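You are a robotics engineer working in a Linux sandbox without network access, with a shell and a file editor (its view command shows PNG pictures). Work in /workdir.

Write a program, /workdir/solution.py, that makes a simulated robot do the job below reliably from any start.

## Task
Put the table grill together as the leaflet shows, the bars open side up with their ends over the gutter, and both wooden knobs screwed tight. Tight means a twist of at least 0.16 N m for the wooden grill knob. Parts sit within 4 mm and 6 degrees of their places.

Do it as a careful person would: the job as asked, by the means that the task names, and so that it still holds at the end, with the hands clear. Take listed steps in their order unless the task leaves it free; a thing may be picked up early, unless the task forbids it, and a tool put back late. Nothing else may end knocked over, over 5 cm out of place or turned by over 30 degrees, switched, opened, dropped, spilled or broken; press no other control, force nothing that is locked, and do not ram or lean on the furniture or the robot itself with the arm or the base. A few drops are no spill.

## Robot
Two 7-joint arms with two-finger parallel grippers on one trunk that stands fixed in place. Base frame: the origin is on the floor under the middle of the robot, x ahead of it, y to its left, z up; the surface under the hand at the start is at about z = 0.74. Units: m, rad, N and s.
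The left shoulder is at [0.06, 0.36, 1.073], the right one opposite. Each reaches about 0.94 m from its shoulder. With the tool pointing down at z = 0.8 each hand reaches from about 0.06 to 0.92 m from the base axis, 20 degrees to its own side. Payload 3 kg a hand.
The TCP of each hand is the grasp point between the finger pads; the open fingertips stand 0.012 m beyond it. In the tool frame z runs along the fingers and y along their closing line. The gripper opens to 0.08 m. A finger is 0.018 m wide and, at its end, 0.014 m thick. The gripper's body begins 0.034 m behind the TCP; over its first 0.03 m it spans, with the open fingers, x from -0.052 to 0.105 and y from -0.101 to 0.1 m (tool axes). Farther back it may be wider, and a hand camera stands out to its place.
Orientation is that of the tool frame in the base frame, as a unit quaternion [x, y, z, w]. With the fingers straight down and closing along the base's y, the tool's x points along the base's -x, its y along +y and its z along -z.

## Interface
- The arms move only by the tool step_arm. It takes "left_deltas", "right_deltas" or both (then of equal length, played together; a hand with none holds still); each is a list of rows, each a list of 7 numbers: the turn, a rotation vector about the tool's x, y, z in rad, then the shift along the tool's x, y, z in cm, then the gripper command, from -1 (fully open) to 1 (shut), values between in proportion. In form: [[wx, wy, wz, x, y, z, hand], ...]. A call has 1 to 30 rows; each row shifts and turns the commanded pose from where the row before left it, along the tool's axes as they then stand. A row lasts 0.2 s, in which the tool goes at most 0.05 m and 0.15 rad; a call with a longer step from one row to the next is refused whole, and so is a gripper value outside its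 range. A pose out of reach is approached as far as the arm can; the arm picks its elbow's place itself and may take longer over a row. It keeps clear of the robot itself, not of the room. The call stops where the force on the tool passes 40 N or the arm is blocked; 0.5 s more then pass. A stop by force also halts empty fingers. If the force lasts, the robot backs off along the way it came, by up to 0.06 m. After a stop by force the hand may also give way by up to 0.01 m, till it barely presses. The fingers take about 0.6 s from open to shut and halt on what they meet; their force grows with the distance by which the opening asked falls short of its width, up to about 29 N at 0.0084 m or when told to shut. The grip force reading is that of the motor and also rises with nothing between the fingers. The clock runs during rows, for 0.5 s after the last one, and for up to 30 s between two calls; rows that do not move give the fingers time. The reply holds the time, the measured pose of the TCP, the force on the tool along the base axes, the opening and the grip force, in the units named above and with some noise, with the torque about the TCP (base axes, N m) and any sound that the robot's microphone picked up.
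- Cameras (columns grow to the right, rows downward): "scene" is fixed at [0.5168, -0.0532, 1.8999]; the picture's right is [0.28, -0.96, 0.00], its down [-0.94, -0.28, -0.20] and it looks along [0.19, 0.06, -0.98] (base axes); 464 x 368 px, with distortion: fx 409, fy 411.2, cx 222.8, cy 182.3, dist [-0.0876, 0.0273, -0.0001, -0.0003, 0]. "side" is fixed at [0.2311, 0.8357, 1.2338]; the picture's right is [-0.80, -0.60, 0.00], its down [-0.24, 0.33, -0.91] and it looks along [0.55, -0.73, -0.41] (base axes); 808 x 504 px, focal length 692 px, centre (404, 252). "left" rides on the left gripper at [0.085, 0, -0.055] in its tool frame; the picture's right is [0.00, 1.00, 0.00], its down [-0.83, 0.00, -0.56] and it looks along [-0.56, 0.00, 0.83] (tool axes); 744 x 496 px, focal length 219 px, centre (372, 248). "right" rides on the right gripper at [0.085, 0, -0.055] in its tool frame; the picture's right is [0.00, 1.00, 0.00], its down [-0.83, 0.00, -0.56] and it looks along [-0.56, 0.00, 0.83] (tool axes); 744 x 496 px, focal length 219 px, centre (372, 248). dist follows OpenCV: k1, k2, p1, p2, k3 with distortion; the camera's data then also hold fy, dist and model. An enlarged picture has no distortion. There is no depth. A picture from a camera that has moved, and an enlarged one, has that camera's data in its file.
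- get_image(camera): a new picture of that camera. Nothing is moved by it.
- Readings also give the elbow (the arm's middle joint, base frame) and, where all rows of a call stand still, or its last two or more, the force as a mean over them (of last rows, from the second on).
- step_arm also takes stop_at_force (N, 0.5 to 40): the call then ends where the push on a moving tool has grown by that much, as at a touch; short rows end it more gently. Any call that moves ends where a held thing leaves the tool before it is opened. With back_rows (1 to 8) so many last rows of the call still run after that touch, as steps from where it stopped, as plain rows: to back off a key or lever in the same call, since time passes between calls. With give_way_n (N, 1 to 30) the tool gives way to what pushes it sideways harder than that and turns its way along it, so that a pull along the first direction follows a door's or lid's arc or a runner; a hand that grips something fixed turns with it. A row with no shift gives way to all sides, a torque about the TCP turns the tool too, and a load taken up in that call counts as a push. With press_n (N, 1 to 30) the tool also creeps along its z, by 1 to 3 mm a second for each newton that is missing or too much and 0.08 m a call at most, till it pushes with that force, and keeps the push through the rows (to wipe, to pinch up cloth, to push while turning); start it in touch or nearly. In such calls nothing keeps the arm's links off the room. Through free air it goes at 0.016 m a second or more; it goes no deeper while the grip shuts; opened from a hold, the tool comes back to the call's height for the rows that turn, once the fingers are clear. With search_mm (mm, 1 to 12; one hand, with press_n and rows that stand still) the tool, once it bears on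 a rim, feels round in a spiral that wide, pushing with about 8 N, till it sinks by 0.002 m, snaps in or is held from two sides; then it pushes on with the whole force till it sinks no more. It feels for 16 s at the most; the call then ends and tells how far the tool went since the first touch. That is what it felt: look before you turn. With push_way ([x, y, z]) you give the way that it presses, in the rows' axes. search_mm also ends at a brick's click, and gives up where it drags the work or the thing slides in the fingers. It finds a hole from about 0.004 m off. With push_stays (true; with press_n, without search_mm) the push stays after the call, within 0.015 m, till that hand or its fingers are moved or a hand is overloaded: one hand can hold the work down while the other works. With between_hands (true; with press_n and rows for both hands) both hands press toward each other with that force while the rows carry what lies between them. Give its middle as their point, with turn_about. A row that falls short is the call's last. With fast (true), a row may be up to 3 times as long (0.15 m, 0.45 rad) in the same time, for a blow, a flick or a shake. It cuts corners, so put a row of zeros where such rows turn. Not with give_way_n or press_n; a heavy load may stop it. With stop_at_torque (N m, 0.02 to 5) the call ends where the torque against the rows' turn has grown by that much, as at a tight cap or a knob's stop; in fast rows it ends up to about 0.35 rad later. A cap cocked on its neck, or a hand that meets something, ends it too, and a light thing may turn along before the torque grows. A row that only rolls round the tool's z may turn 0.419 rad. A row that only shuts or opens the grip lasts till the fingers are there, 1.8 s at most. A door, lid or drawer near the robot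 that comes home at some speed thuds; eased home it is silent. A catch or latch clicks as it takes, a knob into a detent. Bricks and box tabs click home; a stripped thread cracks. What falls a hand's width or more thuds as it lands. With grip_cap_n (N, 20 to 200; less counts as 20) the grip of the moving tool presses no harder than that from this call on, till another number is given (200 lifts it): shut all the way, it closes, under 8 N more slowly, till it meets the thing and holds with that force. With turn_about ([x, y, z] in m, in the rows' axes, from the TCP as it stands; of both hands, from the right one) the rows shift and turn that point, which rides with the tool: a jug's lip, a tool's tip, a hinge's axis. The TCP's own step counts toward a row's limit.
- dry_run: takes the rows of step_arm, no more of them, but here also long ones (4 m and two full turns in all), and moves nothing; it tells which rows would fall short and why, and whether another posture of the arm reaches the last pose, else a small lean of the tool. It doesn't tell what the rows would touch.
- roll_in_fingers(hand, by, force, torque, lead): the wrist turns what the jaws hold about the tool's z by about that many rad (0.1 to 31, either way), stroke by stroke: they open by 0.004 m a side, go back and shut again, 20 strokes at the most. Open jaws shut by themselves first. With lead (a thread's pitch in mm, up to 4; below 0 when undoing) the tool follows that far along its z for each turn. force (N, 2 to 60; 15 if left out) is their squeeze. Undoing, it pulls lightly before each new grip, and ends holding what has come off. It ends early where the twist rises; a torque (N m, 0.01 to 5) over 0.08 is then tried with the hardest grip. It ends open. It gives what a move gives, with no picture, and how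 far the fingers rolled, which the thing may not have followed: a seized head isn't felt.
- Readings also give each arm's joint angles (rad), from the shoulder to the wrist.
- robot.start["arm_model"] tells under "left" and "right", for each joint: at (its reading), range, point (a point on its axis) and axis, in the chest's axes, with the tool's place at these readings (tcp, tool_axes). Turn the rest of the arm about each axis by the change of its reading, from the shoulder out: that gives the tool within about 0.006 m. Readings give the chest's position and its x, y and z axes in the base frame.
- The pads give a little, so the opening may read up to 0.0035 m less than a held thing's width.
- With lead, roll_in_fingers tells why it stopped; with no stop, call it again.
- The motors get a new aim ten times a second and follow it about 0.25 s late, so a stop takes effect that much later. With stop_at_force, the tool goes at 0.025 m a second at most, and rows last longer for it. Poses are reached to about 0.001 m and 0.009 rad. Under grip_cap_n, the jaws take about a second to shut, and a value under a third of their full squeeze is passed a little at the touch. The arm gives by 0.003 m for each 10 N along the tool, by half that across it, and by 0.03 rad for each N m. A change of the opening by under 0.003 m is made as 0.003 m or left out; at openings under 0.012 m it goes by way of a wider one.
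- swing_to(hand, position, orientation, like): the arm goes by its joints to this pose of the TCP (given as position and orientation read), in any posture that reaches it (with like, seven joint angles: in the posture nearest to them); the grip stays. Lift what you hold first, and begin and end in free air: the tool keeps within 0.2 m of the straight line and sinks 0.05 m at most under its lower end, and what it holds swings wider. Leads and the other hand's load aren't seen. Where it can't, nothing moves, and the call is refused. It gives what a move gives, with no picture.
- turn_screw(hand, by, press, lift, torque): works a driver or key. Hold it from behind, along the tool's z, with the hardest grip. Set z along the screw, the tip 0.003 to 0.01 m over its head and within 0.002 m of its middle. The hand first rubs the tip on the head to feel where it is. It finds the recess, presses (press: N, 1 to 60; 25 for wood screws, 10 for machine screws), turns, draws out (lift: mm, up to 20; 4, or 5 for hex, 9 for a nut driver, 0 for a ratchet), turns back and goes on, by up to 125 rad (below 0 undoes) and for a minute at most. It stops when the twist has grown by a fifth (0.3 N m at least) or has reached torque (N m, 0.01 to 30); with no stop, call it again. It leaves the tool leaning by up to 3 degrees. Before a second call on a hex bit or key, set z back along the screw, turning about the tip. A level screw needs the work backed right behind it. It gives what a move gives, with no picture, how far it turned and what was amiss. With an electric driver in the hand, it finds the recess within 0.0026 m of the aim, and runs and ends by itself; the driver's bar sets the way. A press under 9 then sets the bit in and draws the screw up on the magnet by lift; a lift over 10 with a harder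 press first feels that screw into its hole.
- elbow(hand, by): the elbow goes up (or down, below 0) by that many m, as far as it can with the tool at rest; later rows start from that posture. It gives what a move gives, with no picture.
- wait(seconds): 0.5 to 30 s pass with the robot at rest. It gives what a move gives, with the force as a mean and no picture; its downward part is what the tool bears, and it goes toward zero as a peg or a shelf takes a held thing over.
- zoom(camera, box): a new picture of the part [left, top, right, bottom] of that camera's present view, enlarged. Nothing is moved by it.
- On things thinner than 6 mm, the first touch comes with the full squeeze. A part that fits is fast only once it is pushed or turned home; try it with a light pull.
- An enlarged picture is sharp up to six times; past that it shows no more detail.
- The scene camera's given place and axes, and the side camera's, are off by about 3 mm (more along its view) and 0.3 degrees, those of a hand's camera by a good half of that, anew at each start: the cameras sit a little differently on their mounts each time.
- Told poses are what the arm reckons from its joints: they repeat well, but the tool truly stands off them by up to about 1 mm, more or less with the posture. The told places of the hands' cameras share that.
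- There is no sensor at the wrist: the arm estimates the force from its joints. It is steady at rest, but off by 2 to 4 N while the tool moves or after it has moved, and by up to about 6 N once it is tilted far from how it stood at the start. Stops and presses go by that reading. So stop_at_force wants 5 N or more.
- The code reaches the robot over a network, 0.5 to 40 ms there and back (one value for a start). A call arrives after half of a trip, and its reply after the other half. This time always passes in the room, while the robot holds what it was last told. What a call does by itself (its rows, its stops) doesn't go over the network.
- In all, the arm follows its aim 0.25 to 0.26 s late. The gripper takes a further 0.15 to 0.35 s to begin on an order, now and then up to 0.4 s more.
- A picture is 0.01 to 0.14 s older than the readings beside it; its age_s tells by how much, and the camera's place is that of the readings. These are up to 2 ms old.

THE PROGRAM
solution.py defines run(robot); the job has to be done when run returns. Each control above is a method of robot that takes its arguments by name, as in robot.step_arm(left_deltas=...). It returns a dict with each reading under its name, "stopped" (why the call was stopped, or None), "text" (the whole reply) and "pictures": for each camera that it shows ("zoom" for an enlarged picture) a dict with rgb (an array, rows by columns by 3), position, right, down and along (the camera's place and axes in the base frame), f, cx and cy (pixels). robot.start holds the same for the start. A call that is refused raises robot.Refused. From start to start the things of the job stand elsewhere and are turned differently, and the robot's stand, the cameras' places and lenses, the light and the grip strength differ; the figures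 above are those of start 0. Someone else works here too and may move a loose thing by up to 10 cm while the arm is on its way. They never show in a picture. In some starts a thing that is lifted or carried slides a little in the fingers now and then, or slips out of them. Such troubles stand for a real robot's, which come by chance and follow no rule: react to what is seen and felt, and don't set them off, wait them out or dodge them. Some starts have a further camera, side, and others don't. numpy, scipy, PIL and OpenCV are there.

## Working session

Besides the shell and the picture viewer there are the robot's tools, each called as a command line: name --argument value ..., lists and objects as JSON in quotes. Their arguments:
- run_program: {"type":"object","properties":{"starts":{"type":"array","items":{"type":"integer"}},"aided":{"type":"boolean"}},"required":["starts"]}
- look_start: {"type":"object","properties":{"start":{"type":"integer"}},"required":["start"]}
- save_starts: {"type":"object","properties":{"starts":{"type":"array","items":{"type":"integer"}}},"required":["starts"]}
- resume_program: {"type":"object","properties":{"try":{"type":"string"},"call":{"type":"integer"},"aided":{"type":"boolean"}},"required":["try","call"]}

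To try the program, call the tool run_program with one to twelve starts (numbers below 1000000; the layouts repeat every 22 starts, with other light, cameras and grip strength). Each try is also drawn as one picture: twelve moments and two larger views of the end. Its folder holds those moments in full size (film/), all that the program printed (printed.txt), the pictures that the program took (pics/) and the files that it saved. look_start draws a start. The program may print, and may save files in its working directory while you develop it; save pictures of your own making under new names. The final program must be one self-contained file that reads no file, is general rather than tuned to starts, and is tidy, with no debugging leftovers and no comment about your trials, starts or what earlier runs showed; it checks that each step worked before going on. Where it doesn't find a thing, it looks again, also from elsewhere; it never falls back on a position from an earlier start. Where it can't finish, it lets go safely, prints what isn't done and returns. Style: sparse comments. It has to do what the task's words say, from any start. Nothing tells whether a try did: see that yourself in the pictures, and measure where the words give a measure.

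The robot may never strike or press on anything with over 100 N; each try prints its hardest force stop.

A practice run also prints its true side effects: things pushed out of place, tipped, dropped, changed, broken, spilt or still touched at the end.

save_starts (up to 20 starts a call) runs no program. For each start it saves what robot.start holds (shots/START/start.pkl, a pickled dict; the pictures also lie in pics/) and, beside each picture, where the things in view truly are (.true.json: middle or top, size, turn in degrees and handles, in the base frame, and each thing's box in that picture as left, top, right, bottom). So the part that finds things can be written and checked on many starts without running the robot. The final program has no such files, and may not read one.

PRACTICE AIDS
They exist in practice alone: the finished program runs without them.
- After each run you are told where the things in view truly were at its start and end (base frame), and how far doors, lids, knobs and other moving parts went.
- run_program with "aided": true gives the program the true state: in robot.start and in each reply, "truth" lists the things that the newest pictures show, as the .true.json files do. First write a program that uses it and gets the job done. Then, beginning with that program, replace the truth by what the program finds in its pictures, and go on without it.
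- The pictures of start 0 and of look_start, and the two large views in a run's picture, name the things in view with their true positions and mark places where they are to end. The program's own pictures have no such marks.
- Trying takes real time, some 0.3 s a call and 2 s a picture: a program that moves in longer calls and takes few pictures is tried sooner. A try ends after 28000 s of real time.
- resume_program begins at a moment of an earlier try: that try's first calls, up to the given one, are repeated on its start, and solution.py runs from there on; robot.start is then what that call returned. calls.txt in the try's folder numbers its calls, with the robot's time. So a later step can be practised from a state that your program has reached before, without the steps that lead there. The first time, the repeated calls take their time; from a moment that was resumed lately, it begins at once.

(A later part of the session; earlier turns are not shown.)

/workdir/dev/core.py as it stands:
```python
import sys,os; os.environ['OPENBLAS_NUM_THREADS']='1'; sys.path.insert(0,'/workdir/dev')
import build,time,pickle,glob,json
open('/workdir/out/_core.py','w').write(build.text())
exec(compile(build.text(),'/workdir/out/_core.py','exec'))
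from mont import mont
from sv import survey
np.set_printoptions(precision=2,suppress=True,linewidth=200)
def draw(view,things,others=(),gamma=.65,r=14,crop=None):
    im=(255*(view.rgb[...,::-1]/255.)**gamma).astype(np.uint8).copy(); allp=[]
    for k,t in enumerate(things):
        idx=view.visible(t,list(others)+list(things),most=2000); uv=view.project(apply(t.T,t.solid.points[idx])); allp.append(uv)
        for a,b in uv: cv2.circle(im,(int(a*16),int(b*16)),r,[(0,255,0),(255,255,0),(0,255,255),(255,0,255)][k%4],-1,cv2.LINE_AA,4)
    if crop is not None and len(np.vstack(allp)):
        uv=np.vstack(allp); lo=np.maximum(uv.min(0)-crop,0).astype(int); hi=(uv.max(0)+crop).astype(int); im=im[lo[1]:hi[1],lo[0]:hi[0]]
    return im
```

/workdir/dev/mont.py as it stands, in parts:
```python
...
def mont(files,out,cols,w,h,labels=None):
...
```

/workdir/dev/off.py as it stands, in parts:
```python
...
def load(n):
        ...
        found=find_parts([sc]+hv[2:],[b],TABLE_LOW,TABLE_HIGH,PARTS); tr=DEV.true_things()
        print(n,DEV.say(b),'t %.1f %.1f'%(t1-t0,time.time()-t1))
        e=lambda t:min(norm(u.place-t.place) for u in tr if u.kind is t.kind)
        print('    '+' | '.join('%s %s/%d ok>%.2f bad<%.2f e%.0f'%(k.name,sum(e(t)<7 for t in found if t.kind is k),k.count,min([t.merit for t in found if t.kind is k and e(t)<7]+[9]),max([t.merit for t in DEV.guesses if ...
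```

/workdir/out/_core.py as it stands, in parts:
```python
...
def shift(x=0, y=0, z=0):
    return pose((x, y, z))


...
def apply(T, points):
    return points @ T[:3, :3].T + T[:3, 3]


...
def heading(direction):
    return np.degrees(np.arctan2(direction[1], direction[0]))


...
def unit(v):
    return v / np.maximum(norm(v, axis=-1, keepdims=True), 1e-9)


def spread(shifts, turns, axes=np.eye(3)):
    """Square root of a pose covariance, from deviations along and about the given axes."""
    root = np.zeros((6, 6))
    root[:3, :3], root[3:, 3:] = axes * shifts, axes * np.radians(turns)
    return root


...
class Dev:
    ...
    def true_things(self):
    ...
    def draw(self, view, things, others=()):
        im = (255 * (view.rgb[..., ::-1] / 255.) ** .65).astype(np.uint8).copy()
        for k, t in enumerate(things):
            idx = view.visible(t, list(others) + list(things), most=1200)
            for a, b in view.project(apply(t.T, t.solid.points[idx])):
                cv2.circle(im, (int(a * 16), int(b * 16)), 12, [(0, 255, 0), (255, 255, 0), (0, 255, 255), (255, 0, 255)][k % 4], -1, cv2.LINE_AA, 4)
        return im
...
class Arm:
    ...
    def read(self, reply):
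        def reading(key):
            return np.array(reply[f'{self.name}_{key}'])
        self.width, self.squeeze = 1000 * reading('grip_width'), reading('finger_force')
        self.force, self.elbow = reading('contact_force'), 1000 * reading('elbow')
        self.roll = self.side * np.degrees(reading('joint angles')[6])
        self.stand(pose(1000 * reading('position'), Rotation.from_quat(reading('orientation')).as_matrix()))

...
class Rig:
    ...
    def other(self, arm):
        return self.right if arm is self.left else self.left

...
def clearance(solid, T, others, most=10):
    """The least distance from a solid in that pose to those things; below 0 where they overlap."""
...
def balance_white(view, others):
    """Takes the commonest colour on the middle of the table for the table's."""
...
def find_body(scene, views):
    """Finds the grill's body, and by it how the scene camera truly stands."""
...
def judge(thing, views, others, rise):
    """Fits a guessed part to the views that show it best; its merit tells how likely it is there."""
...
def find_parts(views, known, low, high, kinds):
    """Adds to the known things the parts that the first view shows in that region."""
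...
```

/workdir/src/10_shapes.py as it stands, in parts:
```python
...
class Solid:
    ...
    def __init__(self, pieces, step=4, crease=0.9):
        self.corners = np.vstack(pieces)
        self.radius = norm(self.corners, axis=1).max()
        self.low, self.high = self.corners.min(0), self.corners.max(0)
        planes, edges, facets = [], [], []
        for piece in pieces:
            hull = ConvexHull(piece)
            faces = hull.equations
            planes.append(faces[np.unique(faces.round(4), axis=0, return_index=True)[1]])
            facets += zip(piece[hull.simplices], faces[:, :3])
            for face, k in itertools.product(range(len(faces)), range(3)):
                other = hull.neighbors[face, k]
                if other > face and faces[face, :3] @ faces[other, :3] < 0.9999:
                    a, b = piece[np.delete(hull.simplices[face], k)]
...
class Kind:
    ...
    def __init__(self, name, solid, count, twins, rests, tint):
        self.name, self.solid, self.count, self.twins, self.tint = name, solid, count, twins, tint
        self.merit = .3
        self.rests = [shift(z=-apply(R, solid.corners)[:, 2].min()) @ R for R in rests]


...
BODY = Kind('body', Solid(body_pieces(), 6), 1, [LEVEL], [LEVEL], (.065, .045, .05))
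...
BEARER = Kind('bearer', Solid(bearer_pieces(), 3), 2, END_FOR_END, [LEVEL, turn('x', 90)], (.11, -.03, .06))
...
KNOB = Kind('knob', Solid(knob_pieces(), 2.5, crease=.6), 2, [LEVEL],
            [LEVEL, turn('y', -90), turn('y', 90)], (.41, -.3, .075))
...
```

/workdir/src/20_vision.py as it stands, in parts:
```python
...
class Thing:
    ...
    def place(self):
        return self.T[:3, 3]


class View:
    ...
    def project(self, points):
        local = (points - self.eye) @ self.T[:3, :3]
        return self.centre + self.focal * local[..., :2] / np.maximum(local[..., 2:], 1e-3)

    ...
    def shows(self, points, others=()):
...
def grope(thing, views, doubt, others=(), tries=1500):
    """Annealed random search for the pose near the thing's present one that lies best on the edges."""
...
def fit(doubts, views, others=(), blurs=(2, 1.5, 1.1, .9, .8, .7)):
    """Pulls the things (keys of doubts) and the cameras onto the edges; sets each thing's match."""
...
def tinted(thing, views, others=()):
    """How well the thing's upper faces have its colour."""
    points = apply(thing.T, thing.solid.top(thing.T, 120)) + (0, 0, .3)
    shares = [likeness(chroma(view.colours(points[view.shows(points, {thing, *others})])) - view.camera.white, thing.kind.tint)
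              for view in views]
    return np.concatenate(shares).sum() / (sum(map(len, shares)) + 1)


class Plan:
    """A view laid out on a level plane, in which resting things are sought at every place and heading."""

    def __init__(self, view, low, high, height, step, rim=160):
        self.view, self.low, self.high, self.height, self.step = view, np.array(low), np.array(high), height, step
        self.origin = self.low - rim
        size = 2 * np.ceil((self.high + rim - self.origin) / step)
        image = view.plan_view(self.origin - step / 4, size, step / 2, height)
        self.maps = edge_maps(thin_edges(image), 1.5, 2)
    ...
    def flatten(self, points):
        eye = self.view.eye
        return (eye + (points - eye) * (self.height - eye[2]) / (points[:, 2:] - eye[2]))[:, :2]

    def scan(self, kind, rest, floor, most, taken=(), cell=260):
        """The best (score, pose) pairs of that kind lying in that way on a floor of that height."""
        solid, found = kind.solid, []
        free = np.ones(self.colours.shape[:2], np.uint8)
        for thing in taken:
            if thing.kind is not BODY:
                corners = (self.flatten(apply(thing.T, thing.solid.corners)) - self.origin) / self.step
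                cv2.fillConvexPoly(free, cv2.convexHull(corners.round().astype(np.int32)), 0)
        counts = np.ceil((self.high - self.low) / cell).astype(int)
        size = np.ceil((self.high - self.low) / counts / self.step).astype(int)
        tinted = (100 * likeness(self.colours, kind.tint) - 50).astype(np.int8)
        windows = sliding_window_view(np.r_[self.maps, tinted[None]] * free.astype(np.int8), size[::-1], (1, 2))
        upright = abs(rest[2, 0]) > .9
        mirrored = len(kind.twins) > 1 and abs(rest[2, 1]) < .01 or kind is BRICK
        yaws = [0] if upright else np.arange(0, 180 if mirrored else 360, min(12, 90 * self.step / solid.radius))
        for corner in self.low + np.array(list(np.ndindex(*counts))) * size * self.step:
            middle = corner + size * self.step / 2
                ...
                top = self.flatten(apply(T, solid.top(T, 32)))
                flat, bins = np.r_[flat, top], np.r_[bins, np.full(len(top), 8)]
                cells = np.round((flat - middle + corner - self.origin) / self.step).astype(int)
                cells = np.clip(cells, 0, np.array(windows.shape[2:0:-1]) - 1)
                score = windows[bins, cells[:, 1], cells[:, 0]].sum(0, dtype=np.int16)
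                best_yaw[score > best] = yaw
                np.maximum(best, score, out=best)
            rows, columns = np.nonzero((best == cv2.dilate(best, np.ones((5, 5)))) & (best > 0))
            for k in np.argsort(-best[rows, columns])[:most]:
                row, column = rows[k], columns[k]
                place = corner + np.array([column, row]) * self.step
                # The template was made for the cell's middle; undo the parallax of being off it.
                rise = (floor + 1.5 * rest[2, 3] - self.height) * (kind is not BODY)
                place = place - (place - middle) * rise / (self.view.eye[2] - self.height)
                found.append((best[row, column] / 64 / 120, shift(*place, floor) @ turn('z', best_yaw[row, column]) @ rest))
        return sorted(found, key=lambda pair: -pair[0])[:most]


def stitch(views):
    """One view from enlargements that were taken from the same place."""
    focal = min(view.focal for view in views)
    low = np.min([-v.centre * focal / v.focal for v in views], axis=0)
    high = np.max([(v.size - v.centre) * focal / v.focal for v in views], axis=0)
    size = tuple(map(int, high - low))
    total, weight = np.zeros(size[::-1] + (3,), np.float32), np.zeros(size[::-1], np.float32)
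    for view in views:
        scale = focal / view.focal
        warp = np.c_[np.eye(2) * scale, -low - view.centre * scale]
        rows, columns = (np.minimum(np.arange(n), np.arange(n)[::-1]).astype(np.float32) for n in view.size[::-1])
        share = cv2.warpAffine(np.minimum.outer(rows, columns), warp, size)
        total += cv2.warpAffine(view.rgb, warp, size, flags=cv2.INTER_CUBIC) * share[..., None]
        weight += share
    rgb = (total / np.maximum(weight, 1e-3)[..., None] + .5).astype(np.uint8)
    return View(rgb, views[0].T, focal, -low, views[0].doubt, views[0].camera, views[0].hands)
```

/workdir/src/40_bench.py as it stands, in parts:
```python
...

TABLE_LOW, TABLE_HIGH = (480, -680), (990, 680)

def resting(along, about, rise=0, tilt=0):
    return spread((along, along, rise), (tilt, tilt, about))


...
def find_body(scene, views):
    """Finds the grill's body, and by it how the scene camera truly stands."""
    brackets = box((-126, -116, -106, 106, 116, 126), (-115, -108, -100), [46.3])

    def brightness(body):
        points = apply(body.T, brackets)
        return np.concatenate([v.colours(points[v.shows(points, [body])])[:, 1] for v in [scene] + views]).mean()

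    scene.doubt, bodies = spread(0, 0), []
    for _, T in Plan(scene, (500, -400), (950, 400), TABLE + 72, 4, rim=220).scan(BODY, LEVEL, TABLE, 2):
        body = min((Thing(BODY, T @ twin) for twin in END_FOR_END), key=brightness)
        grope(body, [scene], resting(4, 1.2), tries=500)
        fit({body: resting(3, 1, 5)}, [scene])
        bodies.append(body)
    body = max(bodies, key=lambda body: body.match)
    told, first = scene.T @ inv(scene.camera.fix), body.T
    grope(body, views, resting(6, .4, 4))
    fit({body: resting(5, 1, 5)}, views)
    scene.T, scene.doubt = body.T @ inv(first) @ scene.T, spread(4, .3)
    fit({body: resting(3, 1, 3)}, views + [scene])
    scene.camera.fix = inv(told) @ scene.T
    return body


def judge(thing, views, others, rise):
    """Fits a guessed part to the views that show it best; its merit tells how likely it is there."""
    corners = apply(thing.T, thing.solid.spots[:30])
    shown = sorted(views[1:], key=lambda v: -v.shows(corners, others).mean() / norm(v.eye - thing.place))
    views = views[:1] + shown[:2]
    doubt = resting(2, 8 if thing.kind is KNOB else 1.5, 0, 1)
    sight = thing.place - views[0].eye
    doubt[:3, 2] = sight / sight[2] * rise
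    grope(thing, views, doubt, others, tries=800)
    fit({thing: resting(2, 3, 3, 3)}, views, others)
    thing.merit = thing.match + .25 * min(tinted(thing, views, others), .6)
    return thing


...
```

```bash
cd /workdir/dev && cat > t.py <<'EOF'
from off import *
ims=[]
for n in map(int,sys.argv[1:]):
    V=load(n); sc=V['scene']; hv=[V[k] for k in ('watchl','watchr','topl','topr','midl','midr')]
    b=find_body(sc,hv)
    for v in (sc,V['midl'],V['midr']): balance_white(v,[b])
    DEV.guesses=[]; vs=[sc]+hv[2:]
    found=find_parts(vs,[b],TABLE_LOW,TABLE_HIGH,PARTS); tr=DEV.true_things()
    for u in tr:
        if min([norm(t.place-u.place) for t in found if t.kind is u.kind]+[99])>7:
            print(n,'missed',DEV.say(u))
            for g in sorted([g for g in DEV.guesses if g.kind is u.kind],key=lambda g:norm(g.place-u.place))[:3]: print('     guess',DEV.say(g),'%.2f clr %.1f'%(g.merit,clearance(g.solid,g.T,[f for f in found if f is not g])))
            judge(u,vs,[b],3); print('     from truth',DEV.say(u),'%.2f'%u.merit,u.parts)
            ims+= [draw(v,[u],[b],crop=40) for v in (sc,hv[2+(u.place[1]<0)])]
mont(ims,'../out/m%s.png'%sys.argv[1],4,400,400)
EOF
(python3 t.py 0 2 4 > ../out/a.txt 2>&1 & python3 t.py 7 12 14 20 > ../out/b.txt 2>&1; wait; cat ../out/a.txt ../out/b.txt)
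```

```text
0 missed bar [815. 419. 766.] yaw 0.0 pitch 0.0 roll 0.0 m 0.00 err[0. 0. 0.] 0
     guess bar [815.85 457.21 766.59] yaw -0.2 pitch -0.0 roll -1.4 m 0.48 err[0.85 0.21 0.59] 0 0.63 clr -0.0
     guess bar [815.85 457.21 766.59] yaw -0.2 pitch -0.0 roll -1.4 m 0.48 err[0.85 0.21 0.59] 0 0.63 clr -0.0
     guess bar [815.88 494.65 767.05] yaw -0.1 pitch -0.1 roll -0.3 m 0.49 err[-0.12 -0.35  1.05] 0 0.64 clr 10.0
     from truth bar [815.8  419.38 766.26] yaw -0.2 pitch -0.0 roll -1.1 m 0.49 err[0.8  0.38 0.26] 0 0.64 [np.float64(0.5077203790558011), np.float64(0.47851318413833993)]
0 missed bar [815. 381. 766.] yaw 0.0 pitch 0.0 roll 0.0 m 0.00 err[0. 0. 0.] 0
     guess bar [815.55 343.24 766.4 ] yaw 179.7 pitch -0.0 roll 1.6 m 0.46 err[0.55 0.24 0.4 ] 0 0.60 clr 10.0
     guess bar [815.37 305.38 766.82] yaw 179.7 pitch -0.2 roll 2.6 m 0.48 err[0.37 0.38 0.82] 0 0.62 clr 10.0
     guess bar [815.85 457.21 766.59] yaw -0.2 pitch -0.0 roll -1.4 m 0.48 err[0.85 0.21 0.59] 0 0.63 clr -0.0
     from truth bar [815.62 381.4  766.22] yaw -0.1 pitch -0.3 roll -0.8 m 0.49 err[0.62 0.4  0.22] 0 0.63 [np.float64(0.5027166656906321), np.float64(0.4708334335371593)]
0 missed bearer [ 751. -246.  766.] yaw 0.0 pitch 0.0 roll 0.0 m 0.00 err[0. 0. 0.] 0
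     guess bearer [ 752.79 -211.23  766.89] yaw -0.3 pitch 0.3 roll -7.3 m 0.49 err[ 1.79 -2.23  0.89] 0 0.64 clr -0.4
     guess bearer [ 752.71 -209.47  766.73] yaw 179.7 pitch -0.3 roll -0.8 m 0.49 err[ 1.71 -0.47  0.73] 0 0.64 clr -0.4
     guess bearer [ 736.13 -211.6   765.48] yaw -0.5 pitch -1.0 roll -8.7 m 0.36 err[-14.87  -2.6   -0.52] 1 0.51 clr -1.9
     from truth bearer [ 752.45 -246.74  766.7 ] yaw -0.3 pitch 0.3 roll -0.2 m 0.53 err[ 1.45 -0.74  0.7 ] 0 0.68 [np.float64(0.6203614111497435), np.float64(0.4568270941285123)]
2 missed bar [581. 536. 748.] yaw -88.0 pitch 0.0 roll 0.0 m 0.00 err[0. 0. 0.] 0
     guess bar [581.45 535.59 752.86] yaw 91.4 pitch 1.6 roll 3.1 m 0.41 err[ 0.45 -0.41  4.86] 2 0.56 clr 10.0
     guess bar [581.36 546.85 754.54] yaw 91.6 pitch 0.1 roll 3.2 m 0.26 err[ 0.36 10.85  6.54] 0 0.41 clr 10.0
     guess bar [813.36 535.45 764.5 ] yaw 0.7 pitch 0.2 roll -0.3 m 0.53 err[ 0.36  0.45 -1.5 ] 0 0.68 clr 10.0
     from truth bar [581.02 535.93 750.04] yaw -88.3 pitch 0.1 roll -3.0 m 0.38 err[ 0.02 -0.07  2.04] 0 0.53 [np.float64(0.30564059770837454), np.float64(0.4823205984741569)]
2 missed bearer [ 750. -192.  766.] yaw 0.0 pitch 0.0 roll 0.0 m 0.00 err[0. 0. 0.] 0
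     guess bearer [ 750.33 -155.64  765.35] yaw -0.0 pitch -0.1 roll -0.1 m 0.62 err[ 0.33 -0.64 -0.65] 0 0.77 clr 10.0
     guess bearer [ 742.55 -230.85  779.85] yaw -0.2 pitch -0.3 roll 0.6 m 0.23 err[ -7.45 -38.85  13.85] 0 0.35 clr -1.0
     guess bearer [ 763.09 -231.06  779.76] yaw -0.3 pitch -0.2 roll 1.0 m 0.21 err[ 13.09 -39.06  13.76] 0 0.33 clr -1.3
     from truth bearer [ 750.29 -192.96  765.25] yaw -0.1 pitch -0.0 roll -1.2 m 0.49 err[ 0.29 -0.96 -0.75] 0 0.64 [np.float64(0.6221113430135383), np.float64(0.39126205159776745)]
2 missed brick [ 822. -358.  763.] yaw 0.0 pitch 0.0 roll 0.0 m 0.00 err[0. 0. 0.] 0
     guess brick [ 822.55 -359.52  762.41] yaw 179.7 pitch 0.4 roll 0.9 m 0.53 err[ 0.55 -1.52 -0.59] 0 0.68 clr 10.0
     guess brick [ 822.59 -359.51  762.28] yaw -0.3 pitch -0.3 roll -0.6 m 0.53 err[ 0.59 -1.51 -0.72] 0 0.68 clr 10.0
     guess brick [ 822.73 -340.    761.88] yaw -0.2 pitch -0.4 roll -0.2 m 0.32 err[ 0.73 18.   -1.12] 0 0.47 clr -0.3
     from truth brick [ 822.55 -359.51  762.4 ] yaw -0.3 pitch -0.4 roll -0.8 m 0.53 err[ 0.55 -1.51 -0.6 ] 0 0.68 [np.float64(0.6406127378566048), np.float64(0.4355820103531242)]
4 missed bar [800. 180. 766.] yaw 1.0 pitch 0.0 roll 0.0 m 0.00 err[0. 0. 0.] 0
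     guess bar [800.3  217.9  766.82] yaw 0.6 pitch -0.4 roll -0.4 m 0.44 err[ 0.3  -0.1   0.82] 1 0.59 clr 10.0
     guess bar [801.36 142.   766.53] yaw -179.4 pitch 0.2 roll 2.8 m 0.48 err[ 0.36 -0.    0.53] 0 0.63 clr 10.0
     guess bar [799.74 255.97 766.7 ] yaw 0.8 pitch -0.3 roll -1.3 m 0.46 err[ 0.74 -0.03  0.7 ] 0 0.61 clr 10.0
     from truth bar [800.92 179.9  766.51] yaw 0.6 pitch -0.2 roll -1.1 m 0.47 err[ 0.92 -0.1   0.51] 0 0.62 [np.float64(0.4972678833050335), np.float64(0.4507175640545935)]
4 missed bearer [ 750. -355.  766.] yaw 0.0 pitch 0.0 roll 0.0 m 0.00 err[0. 0. 0.] 0
     guess bearer [ 750.26 -392.81  766.78] yaw -0.1 pitch 0.0 roll -0.7 m 0.50 err[ 0.26 -0.81  0.78] 0 0.65 clr -0.2
     guess bearer [ 750.28 -393.06  766.63] yaw -0.1 pitch 0.0 roll -1.6 m 0.47 err[ 0.28 -1.06  0.63] 0 0.62 clr -0.2
     guess bearer [ 747.19 -426.44  769.6 ] yaw -0.0 pitch -0.2 roll -4.5 m 0.19 err[ -2.81 -34.44   3.6 ] 0 0.33 clr -2.0
     from truth bearer [ 750.38 -356.57  766.3 ] yaw 0.0 pitch 0.1 roll -3.7 m 0.55 err[ 0.38 -1.57  0.3 ] 0 0.70 [np.float64(0.6145023629968882), np.float64(0.49947272843695495)]
4 missed brick [ 822. -558.  763.] yaw 0.0 pitch 0.0 roll 0.0 m 0.00 err[0. 0. 0.] 0
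     guess brick [ 822.54 -559.28  763.62] yaw -0.3 pitch -0.2 roll 0.2 m 0.54 err[ 0.54 -1.28  0.62] 0 0.69 clr 10.0
     guess brick [ 835.51 -559.12  763.84] yaw 0.3 pitch 0.5 roll 0.3 m 0.21 err[13.51 -1.12  0.84] 1 0.36 clr 10.0
     guess brick [ 797.81 -559.17  763.7 ] yaw 179.9 pitch 0.0 roll -0.2 m 0.20 err[-24.19  -1.17   0.7 ] 0 0.35 clr 9.6
     from truth brick [ 822.54 -559.28  763.62] yaw -0.3 pitch -0.2 roll 0.2 m 0.54 err[ 0.54 -1.28  0.62] 0 0.69 [np.float64(0.49746370023745884), np.float64(0.5850446232424507)]
7 missed bearer [ 800. -242.  766.] yaw 0.0 pitch 0.0 roll 0.0 m 0.00 err[0. 0. 0.] 0
     guess bearer [ 800.1  -205.18  765.96] yaw -0.0 pitch 0.2 roll -0.3 m 0.52 err[ 0.1  -0.18 -0.04] 0 0.67 clr 10.0
     guess bearer [ 807.28 -278.72  782.82] yaw 0.1 pitch 0.4 roll 0.3 m 0.29 err[  7.28 -36.72  16.82] 0 0.43 clr -2.0
     guess bearer [ 818.42 -279.44  762.2 ] yaw 0.1 pitch -0.9 roll 0.8 m 0.25 err[ 18.42 -37.44  -3.8 ] 1 0.40 clr -2.0
     from truth bearer [ 800.23 -242.25  765.7 ] yaw -0.0 pitch 0.2 roll -0.9 m 0.55 err[ 0.23 -0.25 -0.3 ] 0 0.70 [np.float64(0.5880930058004546), np.float64(0.5077275507208)]
7 missed brick [ 872. -344.  763.] yaw 0.0 pitch 0.0 roll 0.0 m 0.00 err[0. 0. 0.] 0
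     guess brick [ 872.67 -344.68  763.12] yaw -0.4 pitch 0.7 roll -1.7 m 0.50 err[ 0.67 -0.68  0.12] 1 0.65 clr 10.0
     guess brick [ 883.66 -344.35  764.79] yaw 0.3 pitch 1.8 roll -1.4 m 0.28 err[11.66 -0.35  1.79] 2 0.43 clr 10.0
     guess brick [ 840.51 -376.1   762.56] yaw 90.7 pitch 1.6 roll -1.9 m 0.46 err[-31.49  31.9   -0.44] 89 0.61 clr 10.0
     from truth brick [ 872.64 -344.68  763.18] yaw -0.4 pitch 0.7 roll -1.7 m 0.50 err[ 0.64 -0.68  0.18] 1 0.65 [np.float64(0.5419466931352357), np.float64(0.4588568254889566)]
7 missed brick [ 872. -408.  763.] yaw 0.0 pitch 0.0 roll 0.0 m 0.00 err[0. 0. 0.] 0
     guess brick [ 873.22 -408.67  761.11] yaw -0.4 pitch -0.2 roll 0.8 m 0.50 err[ 1.22 -0.67 -1.89] 0 0.65 clr 10.0
     guess brick [ 861.25 -411.35  757.07] yaw 179.3 pitch 1.1 roll 8.0 m 0.22 err[-10.75  -3.35  -5.93] 1 0.37 clr 10.0
     guess brick [ 885.45 -409.4   760.06] yaw 0.4 pitch 1.4 roll -1.1 m 0.23 err[13.45 -1.4  -2.94] 1 0.38 clr 10.0
     from truth brick [ 873.22 -408.65  761.13] yaw -0.3 pitch -0.2 roll 0.9 m 0.50 err[ 1.22 -0.65 -1.87] 0 0.65 [np.float64(0.5326406962122617), np.float64(0.4669877873716313)]
12 missed brick [ 655. -396.  763.] yaw 0.0 pitch 0.0 roll 0.0 m 0.00 err[0. 0. 0.] 0
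     guess brick [ 654.64 -397.11  763.56] yaw -179.6 pitch -0.1 roll 0.0 m 0.46 err[-0.36 -1.11  0.56] 0 0.61 clr 10.0
     guess brick [ 654.64 -397.13  763.54] yaw 0.4 pitch 0.1 roll -0.1 m 0.46 err[-0.36 -1.13  0.54] 0 0.61 clr 10.0
     guess brick [ 666.71 -396.79  764.09] yaw -0.0 pitch -0.6 roll 0.1 m 0.16 err[11.71 -0.79  1.09] 1 0.31 clr 10.0
     from truth brick [ 654.64 -397.14  763.53] yaw 0.4 pitch 0.1 roll -0.1 m 0.46 err[-0.36 -1.14  0.53] 0 0.61 [np.float64(0.40727678738564077), np.float64(0.5187989236786359)]
12 missed brick [ 655. -460.  763.] yaw 0.0 pitch 0.0 roll 0.0 m 0.00 err[0. 0. 0.] 0
     guess brick [ 654.88 -461.21  764.01] yaw 0.4 pitch 0.1 roll 0.0 m 0.43 err[-0.12 -1.21  1.01] 0 0.58 clr 10.0
     guess brick [ 654.89 -461.23  764.  ] yaw 0.4 pitch 0.2 roll -0.0 m 0.43 err[-0.11 -1.23  1.  ] 0 0.58 clr 10.0
     guess brick [ 654.7  -450.53  761.89] yaw 179.8 pitch 0.8 roll -6.7 m 0.22 err[-0.3   9.47 -1.11] 1 0.37 clr 10.0
     from truth brick [ 654.88 -461.23  763.98] yaw 0.4 pitch 0.2 roll -0.0 m 0.43 err[-0.12 -1.23  0.98] 0 0.58 [np.float64(0.384516621922015), np.float64(0.4807280296225971)]
12 missed knob [581. 439. 760.] yaw -72.0 pitch 11.0 roll 0.0 m 0.00 err[0. 0. 0.] 0
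     guess knob [581.71 435.01 761.93] yaw -6.5 pitch -2.2 roll -1.0 m 0.22 err[ 0.71 -3.99  1.93] 66 0.32 clr 10.0
     guess knob [569.23 438.37 748.34] yaw -61.1 pitch 86.6 roll 55.0 m 0.22 err[-11.77  -0.63 -11.66] 76 0.32 clr 10.0
     guess knob [563.27 440.6  758.77] yaw -3.4 pitch 0.5 roll 0.1 m 0.30 err[-17.73   1.6   -1.23] 69 0.36 clr 10.0
     from truth knob [578.11 441.01 760.47] yaw -84.1 pitch 12.4 roll -0.5 m 0.07 err[-2.89  2.01  0.47] 12 0.14 [np.float64(0.17240726383850147), np.float64(0.03143666036706929)]
14 missed brick [ 872. -408.  763.] yaw 0.0 pitch 0.0 roll 0.0 m 0.00 err[0. 0. 0.] 0
     guess brick [ 874.29 -409.39  761.99] yaw -0.1 pitch 0.1 roll 0.4 m 0.57 err[ 2.29 -1.39 -1.01] 0 0.72 clr 10.0
     guess brick [ 886.76 -409.6   761.63] yaw 0.3 pitch 0.8 roll 0.3 m 0.18 err[14.76 -1.6  -1.37] 1 0.33 clr 10.0
     guess brick [ 839.15 -409.67  761.58] yaw -179.8 pitch -0.1 roll -0.3 m 0.32 err[-32.85  -1.67  -1.42] 0 0.47 clr -0.3
     from truth brick [ 874.29 -409.39  761.98] yaw -0.1 pitch 0.1 roll 0.4 m 0.57 err[ 2.29 -1.39 -1.02] 0 0.72 [np.float64(0.5487055239188562), np.float64(0.5961283199927392)]
20 missed bar [795. 266. 766.] yaw 0.0 pitch 0.0 roll 0.0 m 0.00 err[0. 0. 0.] 0
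     guess bar [795.74 342.82 766.14] yaw -0.1 pitch 0.2 roll -1.0 m 0.46 err[0.74 0.82 0.14] 0 0.61 clr -0.1
     guess bar [795.75 342.82 766.2 ] yaw -0.1 pitch 0.3 roll -1.1 m 0.46 err[0.75 0.82 0.2 ] 0 0.61 clr -0.1
     guess bar [795.77 381.31 765.55] yaw 0.3 pitch -0.4 roll 2.5 m 0.48 err[ 0.77  1.31 -0.45] 0 0.63 clr 10.0
     from truth bar [795.65 266.74 766.62] yaw 0.1 pitch -0.1 roll -0.7 m 0.49 err[0.65 0.74 0.62] 0 0.64 [np.float64(0.4833818603990759), np.float64(0.4981353594281518)]
20 missed bar [795. 228. 766.] yaw 0.0 pitch 0.0 roll 0.0 m 0.00 err[0. 0. 0.] 0
     guess bar [795.74 342.82 766.14] yaw -0.1 pitch 0.2 roll -1.0 m 0.46 err[0.74 0.82 0.14] 0 0.61 clr -0.1
     guess bar [795.75 342.82 766.2 ] yaw -0.1 pitch 0.3 roll -1.1 m 0.46 err[0.75 0.82 0.2 ] 0 0.61 clr -0.1
     guess bar [795.77 381.31 765.55] yaw 0.3 pitch -0.4 roll 2.5 m 0.48 err[ 0.77  1.31 -0.45] 0 0.63 clr 10.0
     from truth bar [795.42 228.71 767.34] yaw -0.0 pitch -0.2 roll -0.1 m 0.46 err[0.42 0.71 1.34] 0 0.61 [np.float64(0.4575031838952045), np.float64(0.4619354651554229)]
20 missed bar [795. 190. 766.] yaw 0.0 pitch 0.0 roll 0.0 m 0.00 err[0. 0. 0.] 0
     guess bar [795.74 342.82 766.14] yaw -0.1 pitch 0.2 roll -1.0 m 0.46 err[0.74 0.82 0.14] 0 0.61 clr -0.1
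     guess bar [795.75 342.82 766.2 ] yaw -0.1 pitch 0.3 roll -1.1 m 0.46 err[0.75 0.82 0.2 ] 0 0.61 clr -0.1
     guess bar [795.77 381.31 765.55] yaw 0.3 pitch -0.4 roll 2.5 m 0.48 err[ 0.77  1.31 -0.45] 0 0.63 clr 10.0
     from truth bar [795.44 190.77 767.25] yaw 0.0 pitch -0.1 roll 0.1 m 0.44 err[0.44 0.77 1.25] 0 0.59 [np.float64(0.4676755857536859), np.float64(0.41993046822952407)]
20 missed bearer [ 743. -312.  766.] yaw 0.0 pitch 0.0 roll 0.0 m 0.00 err[0. 0. 0.] 0
     guess bearer [ 742.79 -311.42  767.32] yaw -0.2 pitch 0.1 roll 1.1 m 0.60 err[-0.21  0.58  1.32] 0 0.75 clr 10.0
     guess bearer [ 742.76 -311.42  767.33] yaw -0.2 pitch 0.1 roll 1.1 m 0.60 err[-0.24  0.58  1.33] 0 0.75 clr 10.0
     guess bearer [ 728.99 -311.38  767.97] yaw -0.2 pitch 0.1 roll 1.4 m 0.42 err[-14.01   0.62   1.97] 0 0.57 clr 10.0
     from truth bearer [ 742.76 -311.42  767.33] yaw -0.2 pitch 0.1 roll 1.1 m 0.60 err[-0.24  0.58  1.33] 0 0.75 [np.float64(0.6222748823394846), np.float64(0.5747120209726136)]
20 missed brick [ 670. -515.  763.] yaw 0.0 pitch 0.0 roll 0.0 m 0.00 err[0. 0. 0.] 0
     guess brick [ 670.22 -515.16  763.36] yaw 179.6 pitch 0.3 roll -0.4 m 0.58 err[ 0.22 -0.16  0.36] 1 0.73 clr 10.0
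     guess brick [ 638.21 -483.    763.61] yaw 89.7 pitch 0.9 roll -0.8 m 0.37 err[-31.79  32.     0.61] 90 0.52 clr -1.0
     guess brick [ 670.47 -450.97  763.6 ] yaw 179.7 pitch 0.2 roll -0.4 m 0.59 err[0.47 0.03 0.6 ] 0 0.74 clr -0.0
     from truth brick [ 670.22 -515.16  763.36] yaw -0.4 pitch -0.3 roll 0.4 m 0.58 err[ 0.22 -0.16  0.36] 1 0.73 [np.float64(0.6166283532555137), np.float64(0.5398212565792281)]
20 missed brick [ 814. -515.  763.] yaw 0.0 pitch 0.0 roll 0.0 m 0.00 err[0. 0. 0.] 0
     guess brick [ 814.92 -515.6   763.32] yaw -0.4 pitch -0.2 roll 0.3 m 0.56 err[ 0.92 -0.6   0.32] 0 0.71 clr 10.0
     guess brick [ 814.93 -515.62  763.31] yaw 179.6 pitch 0.2 roll -0.3 m 0.56 err[ 0.93 -0.62  0.31] 0 0.71 clr 10.0
     guess brick [ 825.01 -515.78  763.24] yaw 0.3 pitch 0.5 roll 0.1 m 0.26 err[11.01 -0.78  0.24] 1 0.41 clr 10.0
     from truth brick [ 814.93 -515.61  763.31] yaw -0.3 pitch -0.2 roll 0.3 m 0.56 err[ 0.93 -0.61  0.31] 0 0.71 [np.float64(0.5837153370124198), np.float64(0.5461017023567032)]
```

```bash
cd /workdir && python3 - <<'EOF'
s=open('src/20_vision.py').read()
s=s.replace('''        return sorted(found, key=lambda pair: -pair[0])[:most]
''','''        poses = []
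        for _, T in sorted(found, key=lambda pair: -pair[0]):
            if len(poses) < most and not any(in_line(T, other, solid.high[0]) for other in poses):
                poses.append(T)
        return poses
''')
s=s.replace("for k in np.argsort(-best[rows, columns])[:most]:","for k in np.argsort(-best[rows, columns])[:8 * most]:")
s=s.replace("The best (score, pose) pairs of","The likeliest poses of")
s=s.replace('''class Plan:''','''def in_line(A, B, length):
    between = inv(A) @ B
    return abs(between[0, 0]) > .98 and abs(between[0, 3]) < length and norm(between[1:3, 3]) < 6


class Plan:''')
open('src/20_vision.py','w').write(s)
s=open('src/10_shapes.py').read()
s=s.replace("        self.low, self.high = self.corners.min(0), self.corners.max(0)\n","        self.low, self.high = self.corners.min(0), self.corners.max(0)\n        self.hull = ConvexHull(self.corners).equations\n")
s=s.replace("        self.merit = .3\n","        self.merit = dict(body=.3,brick=.5,bearer=.5,gutter=.42,bar=.48,knob=.46)[name]\n")
open('src/10_shapes.py','w').write(s)
s=open('src/40_bench.py').read()
s=s.replace("for _, T in Plan(","for T in Plan(")
old=s[s.index("def judge("):]
new='''def overlap(thing, other):
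    if BODY in (thing.kind, other.kind):
        return clearance(thing.solid, thing.T, [other]) < -1.4
    inner = apply(inv(other.T) @ thing.T, thing.solid.spots * .75)
    return ((inner @ other.solid.hull[:, :3].T + other.solid.hull[:, 3]).max(1) < 1).mean() > .03


def judge(kind, T, views, others, tilt):
    """Fits a guessed part to the views that show it best; its merit tells how likely it is there."""
    thing = Thing(kind, T)
    spots = apply(T, thing.solid.spots[:30])
    shown = sorted(views[1:], key=lambda v: -v.shows(spots, others).mean() / norm(v.eye - thing.place))
    views = views[:1] + shown[:2]
    doubt = resting(2, 12 if kind is KNOB else 1.5, 0, tilt * (2 if kind is KNOB else 1))
    sight = thing.place - views[0].eye
    doubt[:3, :3] = np.c_[T[:3, 0] * (2 + kind.solid.radius / 30), unit(np.cross(UP, T[:3, 0] + .01)) * 2, sight / sight[2] * 7]
    grope(thing, views, doubt, others, tries=800)
    fit({thing: resting(2, 3, 3, 3)}, views, others)
    thing.merit = thing.match + .25 * min(tinted(thing, views, others), .6)
    return thing


def find_parts(views, known, low, high, kinds):
    """Adds to the known things the parts that the first view shows in that region."""
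    for view in views:
        view.doubt = spread(0, 0)
    plan = Plan(views[0], low, high, TABLE + 32, 2)
    found, guesses = known, []
    for rests, tilt in ((1, 1), (2, 1), (3, 4), (1, 5)):
        sure = [thing for thing in found if thing in known or thing.merit > thing.kind.merit + .06]
        for kind in kinds:
            missing = kind.count - sum(thing.kind is kind for thing in sure)
            for rest in kind.rests[:rests] * (missing > 0):
                fresh = [judge(kind, T, views, sure, tilt) for T in plan.scan(kind, rest, TABLE + 11, missing + 4, sure)]
                # A bearer also looks much the same a notch farther on.
                guesses += fresh + [judge(kind, guess.T @ shift(notch), views, sure, tilt) for guess in fresh
                                    if kind is BEARER and guess.merit > .45 for notch in (-42, 42)]
        found = list(known)
        for guess in sorted(guesses, key=lambda guess: guess.kind.merit - guess.merit):
            DEV.guess(guess)  # DEV
            wanted = sum(thing.kind is guess.kind for thing in found) < guess.kind.count
            if wanted and guess.merit > guess.kind.merit and not any(overlap(guess, thing) for thing in found):
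                found.append(guess)
    return found
'''
s=s.replace(old,new)
open('src/40_bench.py','w').write(s)
s=open('dev/off.py').read()
s=s.replace("and clearance(t.solid,t.T,[u for u in found if e(u)<7])>-2.5]","and not any(overlap(t,u) for u in found if e(u)<7)]")
s=s.replace("print(n,DEV.say(b),'t %.1f %.1f'%(t1-t0,time.time()-t1))","print(n,'t%.0f'%(time.time()-t1),end=' ')").replace("print('    '+' | '","print('|'").replace("'%s %s/%d ok>%.2f bad<%.2f e%.0f'%(k.name,","'%s %s/%d %.2f %.2f e%.0f'%(k.name[:3],")
open('dev/off.py','w').write(s)
EOF
cd dev && (python3 off.py 0 1 2 3 4 7 8 > ../out/a.txt 2>&1 & python3 off.py 9 11 12 14 16 17 20 > ../out/b.txt 2>&1; wait; cat ../out/a.txt ../out/b.txt)
```

```text
0 t21 bri 4/4 0.70 0.00 e2|bea 2/2 0.62 0.29 e2|gut 1/1 0.53 0.33 e1|bar 3/6 0.60 0.42 e1|kno 2/2 0.66 0.28 e2
1 t26 bri 4/4 0.71 0.00 e1|bea 2/2 0.71 0.51 e1|gut 1/1 0.62 0.34 e2|bar 6/6 0.53 0.44 e3|kno 2/2 0.63 0.18 e3
2 t10 bri 4/4 0.68 0.00 e2|bea 2/2 0.68 0.53 e1|gut 1/1 0.62 0.37 e1|bar 6/6 0.57 0.38 e5|kno 2/2 0.61 0.22 e1
3 t20 bri 4/4 0.68 0.00 e2|bea 2/2 0.64 0.44 e2|gut 1/1 0.57 0.34 e3|bar 5/6 0.56 0.50 e232|kno 2/2 0.59 0.30 e0
4 t29 bri 4/4 0.69 0.00 e2|bea 2/2 0.61 0.27 e2|gut 1/1 0.51 0.42 e3|bar 4/6 0.52 0.45 e3|kno 1/2 0.59 0.24 e1
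7 t10 bri 4/4 0.65 0.00 e2|bea 2/2 0.67 0.44 e0|gut 1/1 0.56 0.32 e3|bar 6/6 0.58 0.31 e2|kno 2/2 0.69 0.00 e1
8 t12 bri 4/4 0.58 0.00 e2|bea 2/2 0.66 0.40 e1|gut 1/1 0.48 0.36 e1|bar 6/6 0.59 0.36 e2|kno 2/2 0.67 0.22 e1
9 t9 bri 4/4 0.71 0.00 e2|bea 2/2 0.69 0.43 e1|gut 1/1 0.62 0.35 e1|bar 6/6 0.58 0.31 e1|kno 2/2 0.65 0.00 e2
11 t22 bri 4/4 0.68 0.00 e1|bea 2/2 0.69 0.29 e1|gut 1/1 0.54 0.33 e2|bar 4/6 0.59 0.42 e2|kno 2/2 0.69 0.00 e1
12 t15 bri 4/4 0.58 0.00 e2|bea 2/2 0.56 0.50 e1|gut 1/1 0.53 0.36 e2|bar 6/6 0.64 0.41 e2|kno 1/2 0.67 0.27 e0
14 t10 bri 4/4 0.72 0.00 e3|bea 2/2 0.66 0.30 e1|gut 1/1 0.53 0.32 e1|bar 6/6 0.56 0.35 e1|kno 2/2 0.69 0.00 e1
16 t9 bri 4/4 0.70 0.00 e2|bea 2/2 0.66 0.35 e2|gut 1/1 0.54 0.45 e2|bar 6/6 0.60 0.41 e3|kno 2/2 0.66 0.00 e2
17 t10 bri 4/4 0.69 0.00 e2|bea 2/2 0.63 0.30 e2|gut 1/1 0.59 0.29 e2|bar 6/6 0.59 0.30 e2|kno 2/2 0.70 0.24 e1
20 t23 bri 4/4 0.71 0.00 e1|bea 2/2 0.75 0.36 e1|gut 1/1 0.63 0.36 e1|bar 3/6 0.60 0.46 e2|kno 2/2 0.65 0.00 e1
```

```bash
cd /workdir/dev && cat > t.py <<'EOF'
from off import *
ims=[]
for n in (0,20,4,12):
    V=load(n); sc=V['scene']; hv=[V[k] for k in ('watchl','watchr','topl','topr','midl','midr')]
    b=find_body(sc,hv)
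    for v in (sc,V['midl'],V['midr']): balance_white(v,[b])
    plan=Plan(sc,TABLE_LOW,TABLE_HIGH,772,2)
    k=KNOB if n==12 else BAR
    c=[Thing(k,T) for T in plan.scan(k,LEVEL,751,10,[b])]
    print(n,[tuple(map(int,(*t.place[:2],heading(t.T[:3,0])))) for t in c])
    tr=[t for t in DEV.true_things() if t.kind in (BAR,KNOB)]
    uv=sc.project(np.array([t.place for t in tr])); lo=np.maximum(uv.min(0)-130,0).astype(int); hi=(uv.max(0)+130).astype(int)
    ims.append(draw(sc,c,gamma=1,r=8)[lo[1]:hi[1],lo[0]:hi[0]])
mont(ims,'../out/m1.png',2,640,520)
EOF
python3 t.py
```

```text
0 [(618, 10, 83), (976, 118, 107), (728, -531, 0), (984, 120, 107), (819, 502, 1), (819, 309, 179), (819, 386, 179), (992, 122, 96), (819, 348, 179), (720, -301, 0)]
20 [(951, -75, 87), (801, 388, 0), (971, -71, 92), (957, -83, 88), (977, -83, 88), (829, -380, 179), (977, 26, 94), (989, 128, 90), (981, 128, 85), (983, -83, 88)]
4 [(718, -443, 179), (804, 146, 179), (652, -169, 88), (585, 323, 79), (969, 42, 99), (726, -680, 1), (802, 301, 1), (804, 185, 179), (802, 262, 179), (804, 223, 1)]
12 [(608, 181, -177), (579, 441, 176), (583, 431, -158), (845, -48, 0), (595, 170, 88), (849, -315, 176), (845, -474, -177), (788, -315, 0), (749, -474, -1), (851, -397, -177)]
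```

View /workdir/out/m1.png

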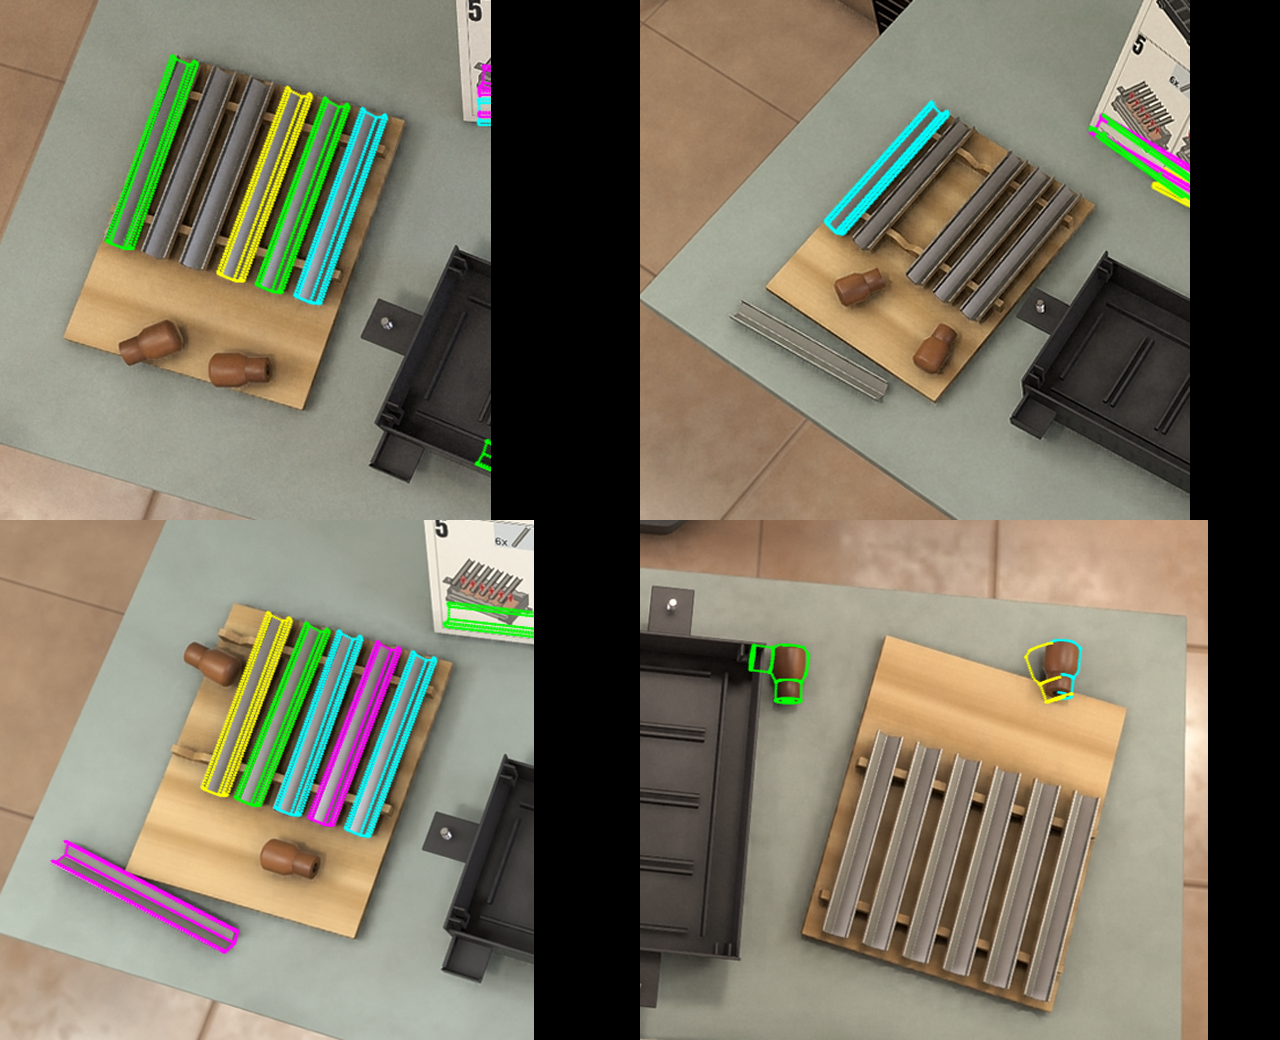

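```bash
cd /workdir && python3 - <<'EOF'
s=open('src/20_vision.py').read()
old=s[s.index("        poses = []\n        for _, T in sorted(found"):s.index("def stitch")]
s=s.replace(old,'''        poses = []
        for _, T in sorted(found, key=lambda pair: -pair[0]):
            if len(poses) < most and not any(in_line(T, other, solid.high[0]) for other in poses + tried):
                poses.append(T)
        return poses


''')
s=s.replace("def scan(self, kind, rest, floor, most, taken=(), cell=260):","def scan(self, kind, rest, floor, most, taken=(), tried=[], cell=260):")
s=s.replace("[:8 * most]:","[:8 * (most + len(tried))]:")
s=s.replace("    return abs(between[0, 0]) > .98 and abs(between[0, 3]) < length and norm(between[1:3, 3]) < 6","    aligned = abs(between[0, 0]) > .98 if length > 50 else between[0, 0] > .9\n    return aligned and between[2, 2] > .9 and abs(between[0, 3]) < length and norm(between[1:3, 3]) < 6")
s=s.replace('''            if thing.kind is not BODY:
                corners = (self.flatten(apply(thing.T, thing.solid.corners)) - self.origin) / self.step
                cv2.fillConvexPoly(free, cv2.convexHull(corners.round().astype(np.int32)), 0)
''','''            corners = box((-143, 143), (-88, 88), (20, 70)) if thing.kind is BODY else thing.solid.corners
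            corners = (self.flatten(apply(thing.T, corners)) - self.origin) / self.step
            cv2.fillConvexPoly(free, cv2.convexHull(corners.round().astype(np.int32)), 0)
''')
open('src/20_vision.py','w').write(s)
s=open('src/40_bench.py').read()
old=s[s.index("    found, guesses = known, []"):s.index("        found = list(known)")]
s=s.replace(old,'''    found, guesses, tried = known, [], {kind: [] for kind in kinds}
    for rests, tilt in ((1, 1), (2, 1), (3, 2), (1, 5)):
        sure = [thing for thing in found if thing in known or thing.merit > thing.kind.merit + .06]
        for kind in kinds:
            missing = kind.count - sum(thing.kind is kind for thing in sure)
            for rest in kind.rests[:rests] * (missing > 0):
                poses = plan.scan(kind, rest, TABLE + 11, missing + 6, sure, tried[kind] * (tilt < 5))
                tried[kind] += poses
                fresh = [judge(kind, T, views, sure, tilt) for T in poses]
                # A bearer also looks much the same a notch farther on.
                guesses += fresh + [judge(kind, guess.T @ shift(notch), views, sure, tilt) for guess in fresh
                                    if kind is BEARER and guess.merit > .45 for notch in (-42, 42)]
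''')
s=s.replace("TABLE_LOW, TABLE_HIGH = (480, -680), (990, 680)","TABLE_LOW, TABLE_HIGH = (480, -680), (960, 680)")
open('src/40_bench.py','w').write(s)
EOF
cd dev && (python3 off.py 0 1 2 3 4 7 8 > ../out/a.txt 2>&1 & python3 off.py 9 11 12 14 16 17 20 > ../out/b.txt 2>&1; wait; cat ../out/a.txt ../out/b.txt)
```

```text
0 t10 bri 4/4 0.70 0.00 e2|bea 2/2 0.59 0.40 e3|gut 1/1 0.52 0.30 e1|bar 6/6 0.61 0.27 e1|kno 2/2 0.68 0.28 e2
1 t29 bri 4/4 0.71 0.00 e1|bea 2/2 0.71 0.51 e1|gut 1/1 0.62 0.33 e2|bar 6/6 0.53 0.43 e3|kno 2/2 0.65 0.18 e3
2 t11 bri 4/4 0.68 0.00 e2|bea 2/2 0.68 0.42 e1|gut 1/1 0.62 0.26 e1|bar 6/6 0.57 0.32 e5|kno 2/2 0.61 0.00 e1
3 t20 bri 4/4 0.68 0.00 e2|bea 2/2 0.65 0.43 e2|gut 1/1 0.58 0.28 e3|bar 6/6 0.52 0.40 e1|kno 2/2 0.60 0.32 e0
4 t25 bri 4/4 0.69 0.00 e2|bea 2/2 0.66 0.36 e2|gut 1/1 0.49 0.37 e5|bar 6/6 0.52 0.42 e3|kno 2/2 0.58 0.00 e1
7 t10 bri 4/4 0.65 0.00 e2|bea 2/2 0.67 0.27 e0|gut 1/1 0.56 0.27 e3|bar 6/6 0.59 0.28 e2|kno 2/2 0.69 0.00 e1
8 t12 bri 4/4 0.58 0.00 e2|bea 2/2 0.66 0.41 e1|gut 1/1 0.50 0.28 e2|bar 6/6 0.59 0.38 e2|kno 2/2 0.66 0.20 e1
9 t11 bri 4/4 0.71 0.00 e2|bea 2/2 0.66 0.45 e1|gut 1/1 0.62 0.31 e1|bar 6/6 0.58 0.32 e1|kno 2/2 0.65 0.00 e2
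11 t13 bri 4/4 0.68 0.00 e1|bea 2/2 0.69 0.34 e1|gut 1/1 0.54 0.32 e2|bar 6/6 0.56 0.32 e2|kno 2/2 0.69 0.00 e1
12 t21 bri 4/4 0.58 0.00 e2|bea 2/2 0.56 0.48 e1|gut 1/1 0.52 0.00 e2|bar 6/6 0.64 0.00 e2|kno 1/2 0.67 0.35 e0
14 t10 bri 4/4 0.72 0.00 e3|bea 1/2 0.68 0.62 e43|gut 1/1 0.52 0.35 e1|bar 6/6 0.56 0.35 e1|kno 2/2 0.68 0.00 e1
16 t10 bri 4/4 0.70 0.00 e2|bea 2/2 0.66 0.35 e2|gut 1/1 0.54 0.31 e2|bar 6/6 0.60 0.34 e3|kno 2/2 0.67 0.00 e2
17 t10 bri 4/4 0.70 0.00 e2|bea 2/2 0.64 0.29 e2|gut 1/1 0.58 0.32 e2|bar 6/6 0.59 0.34 e2|kno 2/2 0.70 0.00 e1
20 t10 bri 4/4 0.71 0.00 e1|bea 2/2 0.75 0.36 e1|gut 1/1 0.63 0.34 e1|bar 6/6 0.59 0.42 e2|kno 2/2 0.65 0.00 e1
```

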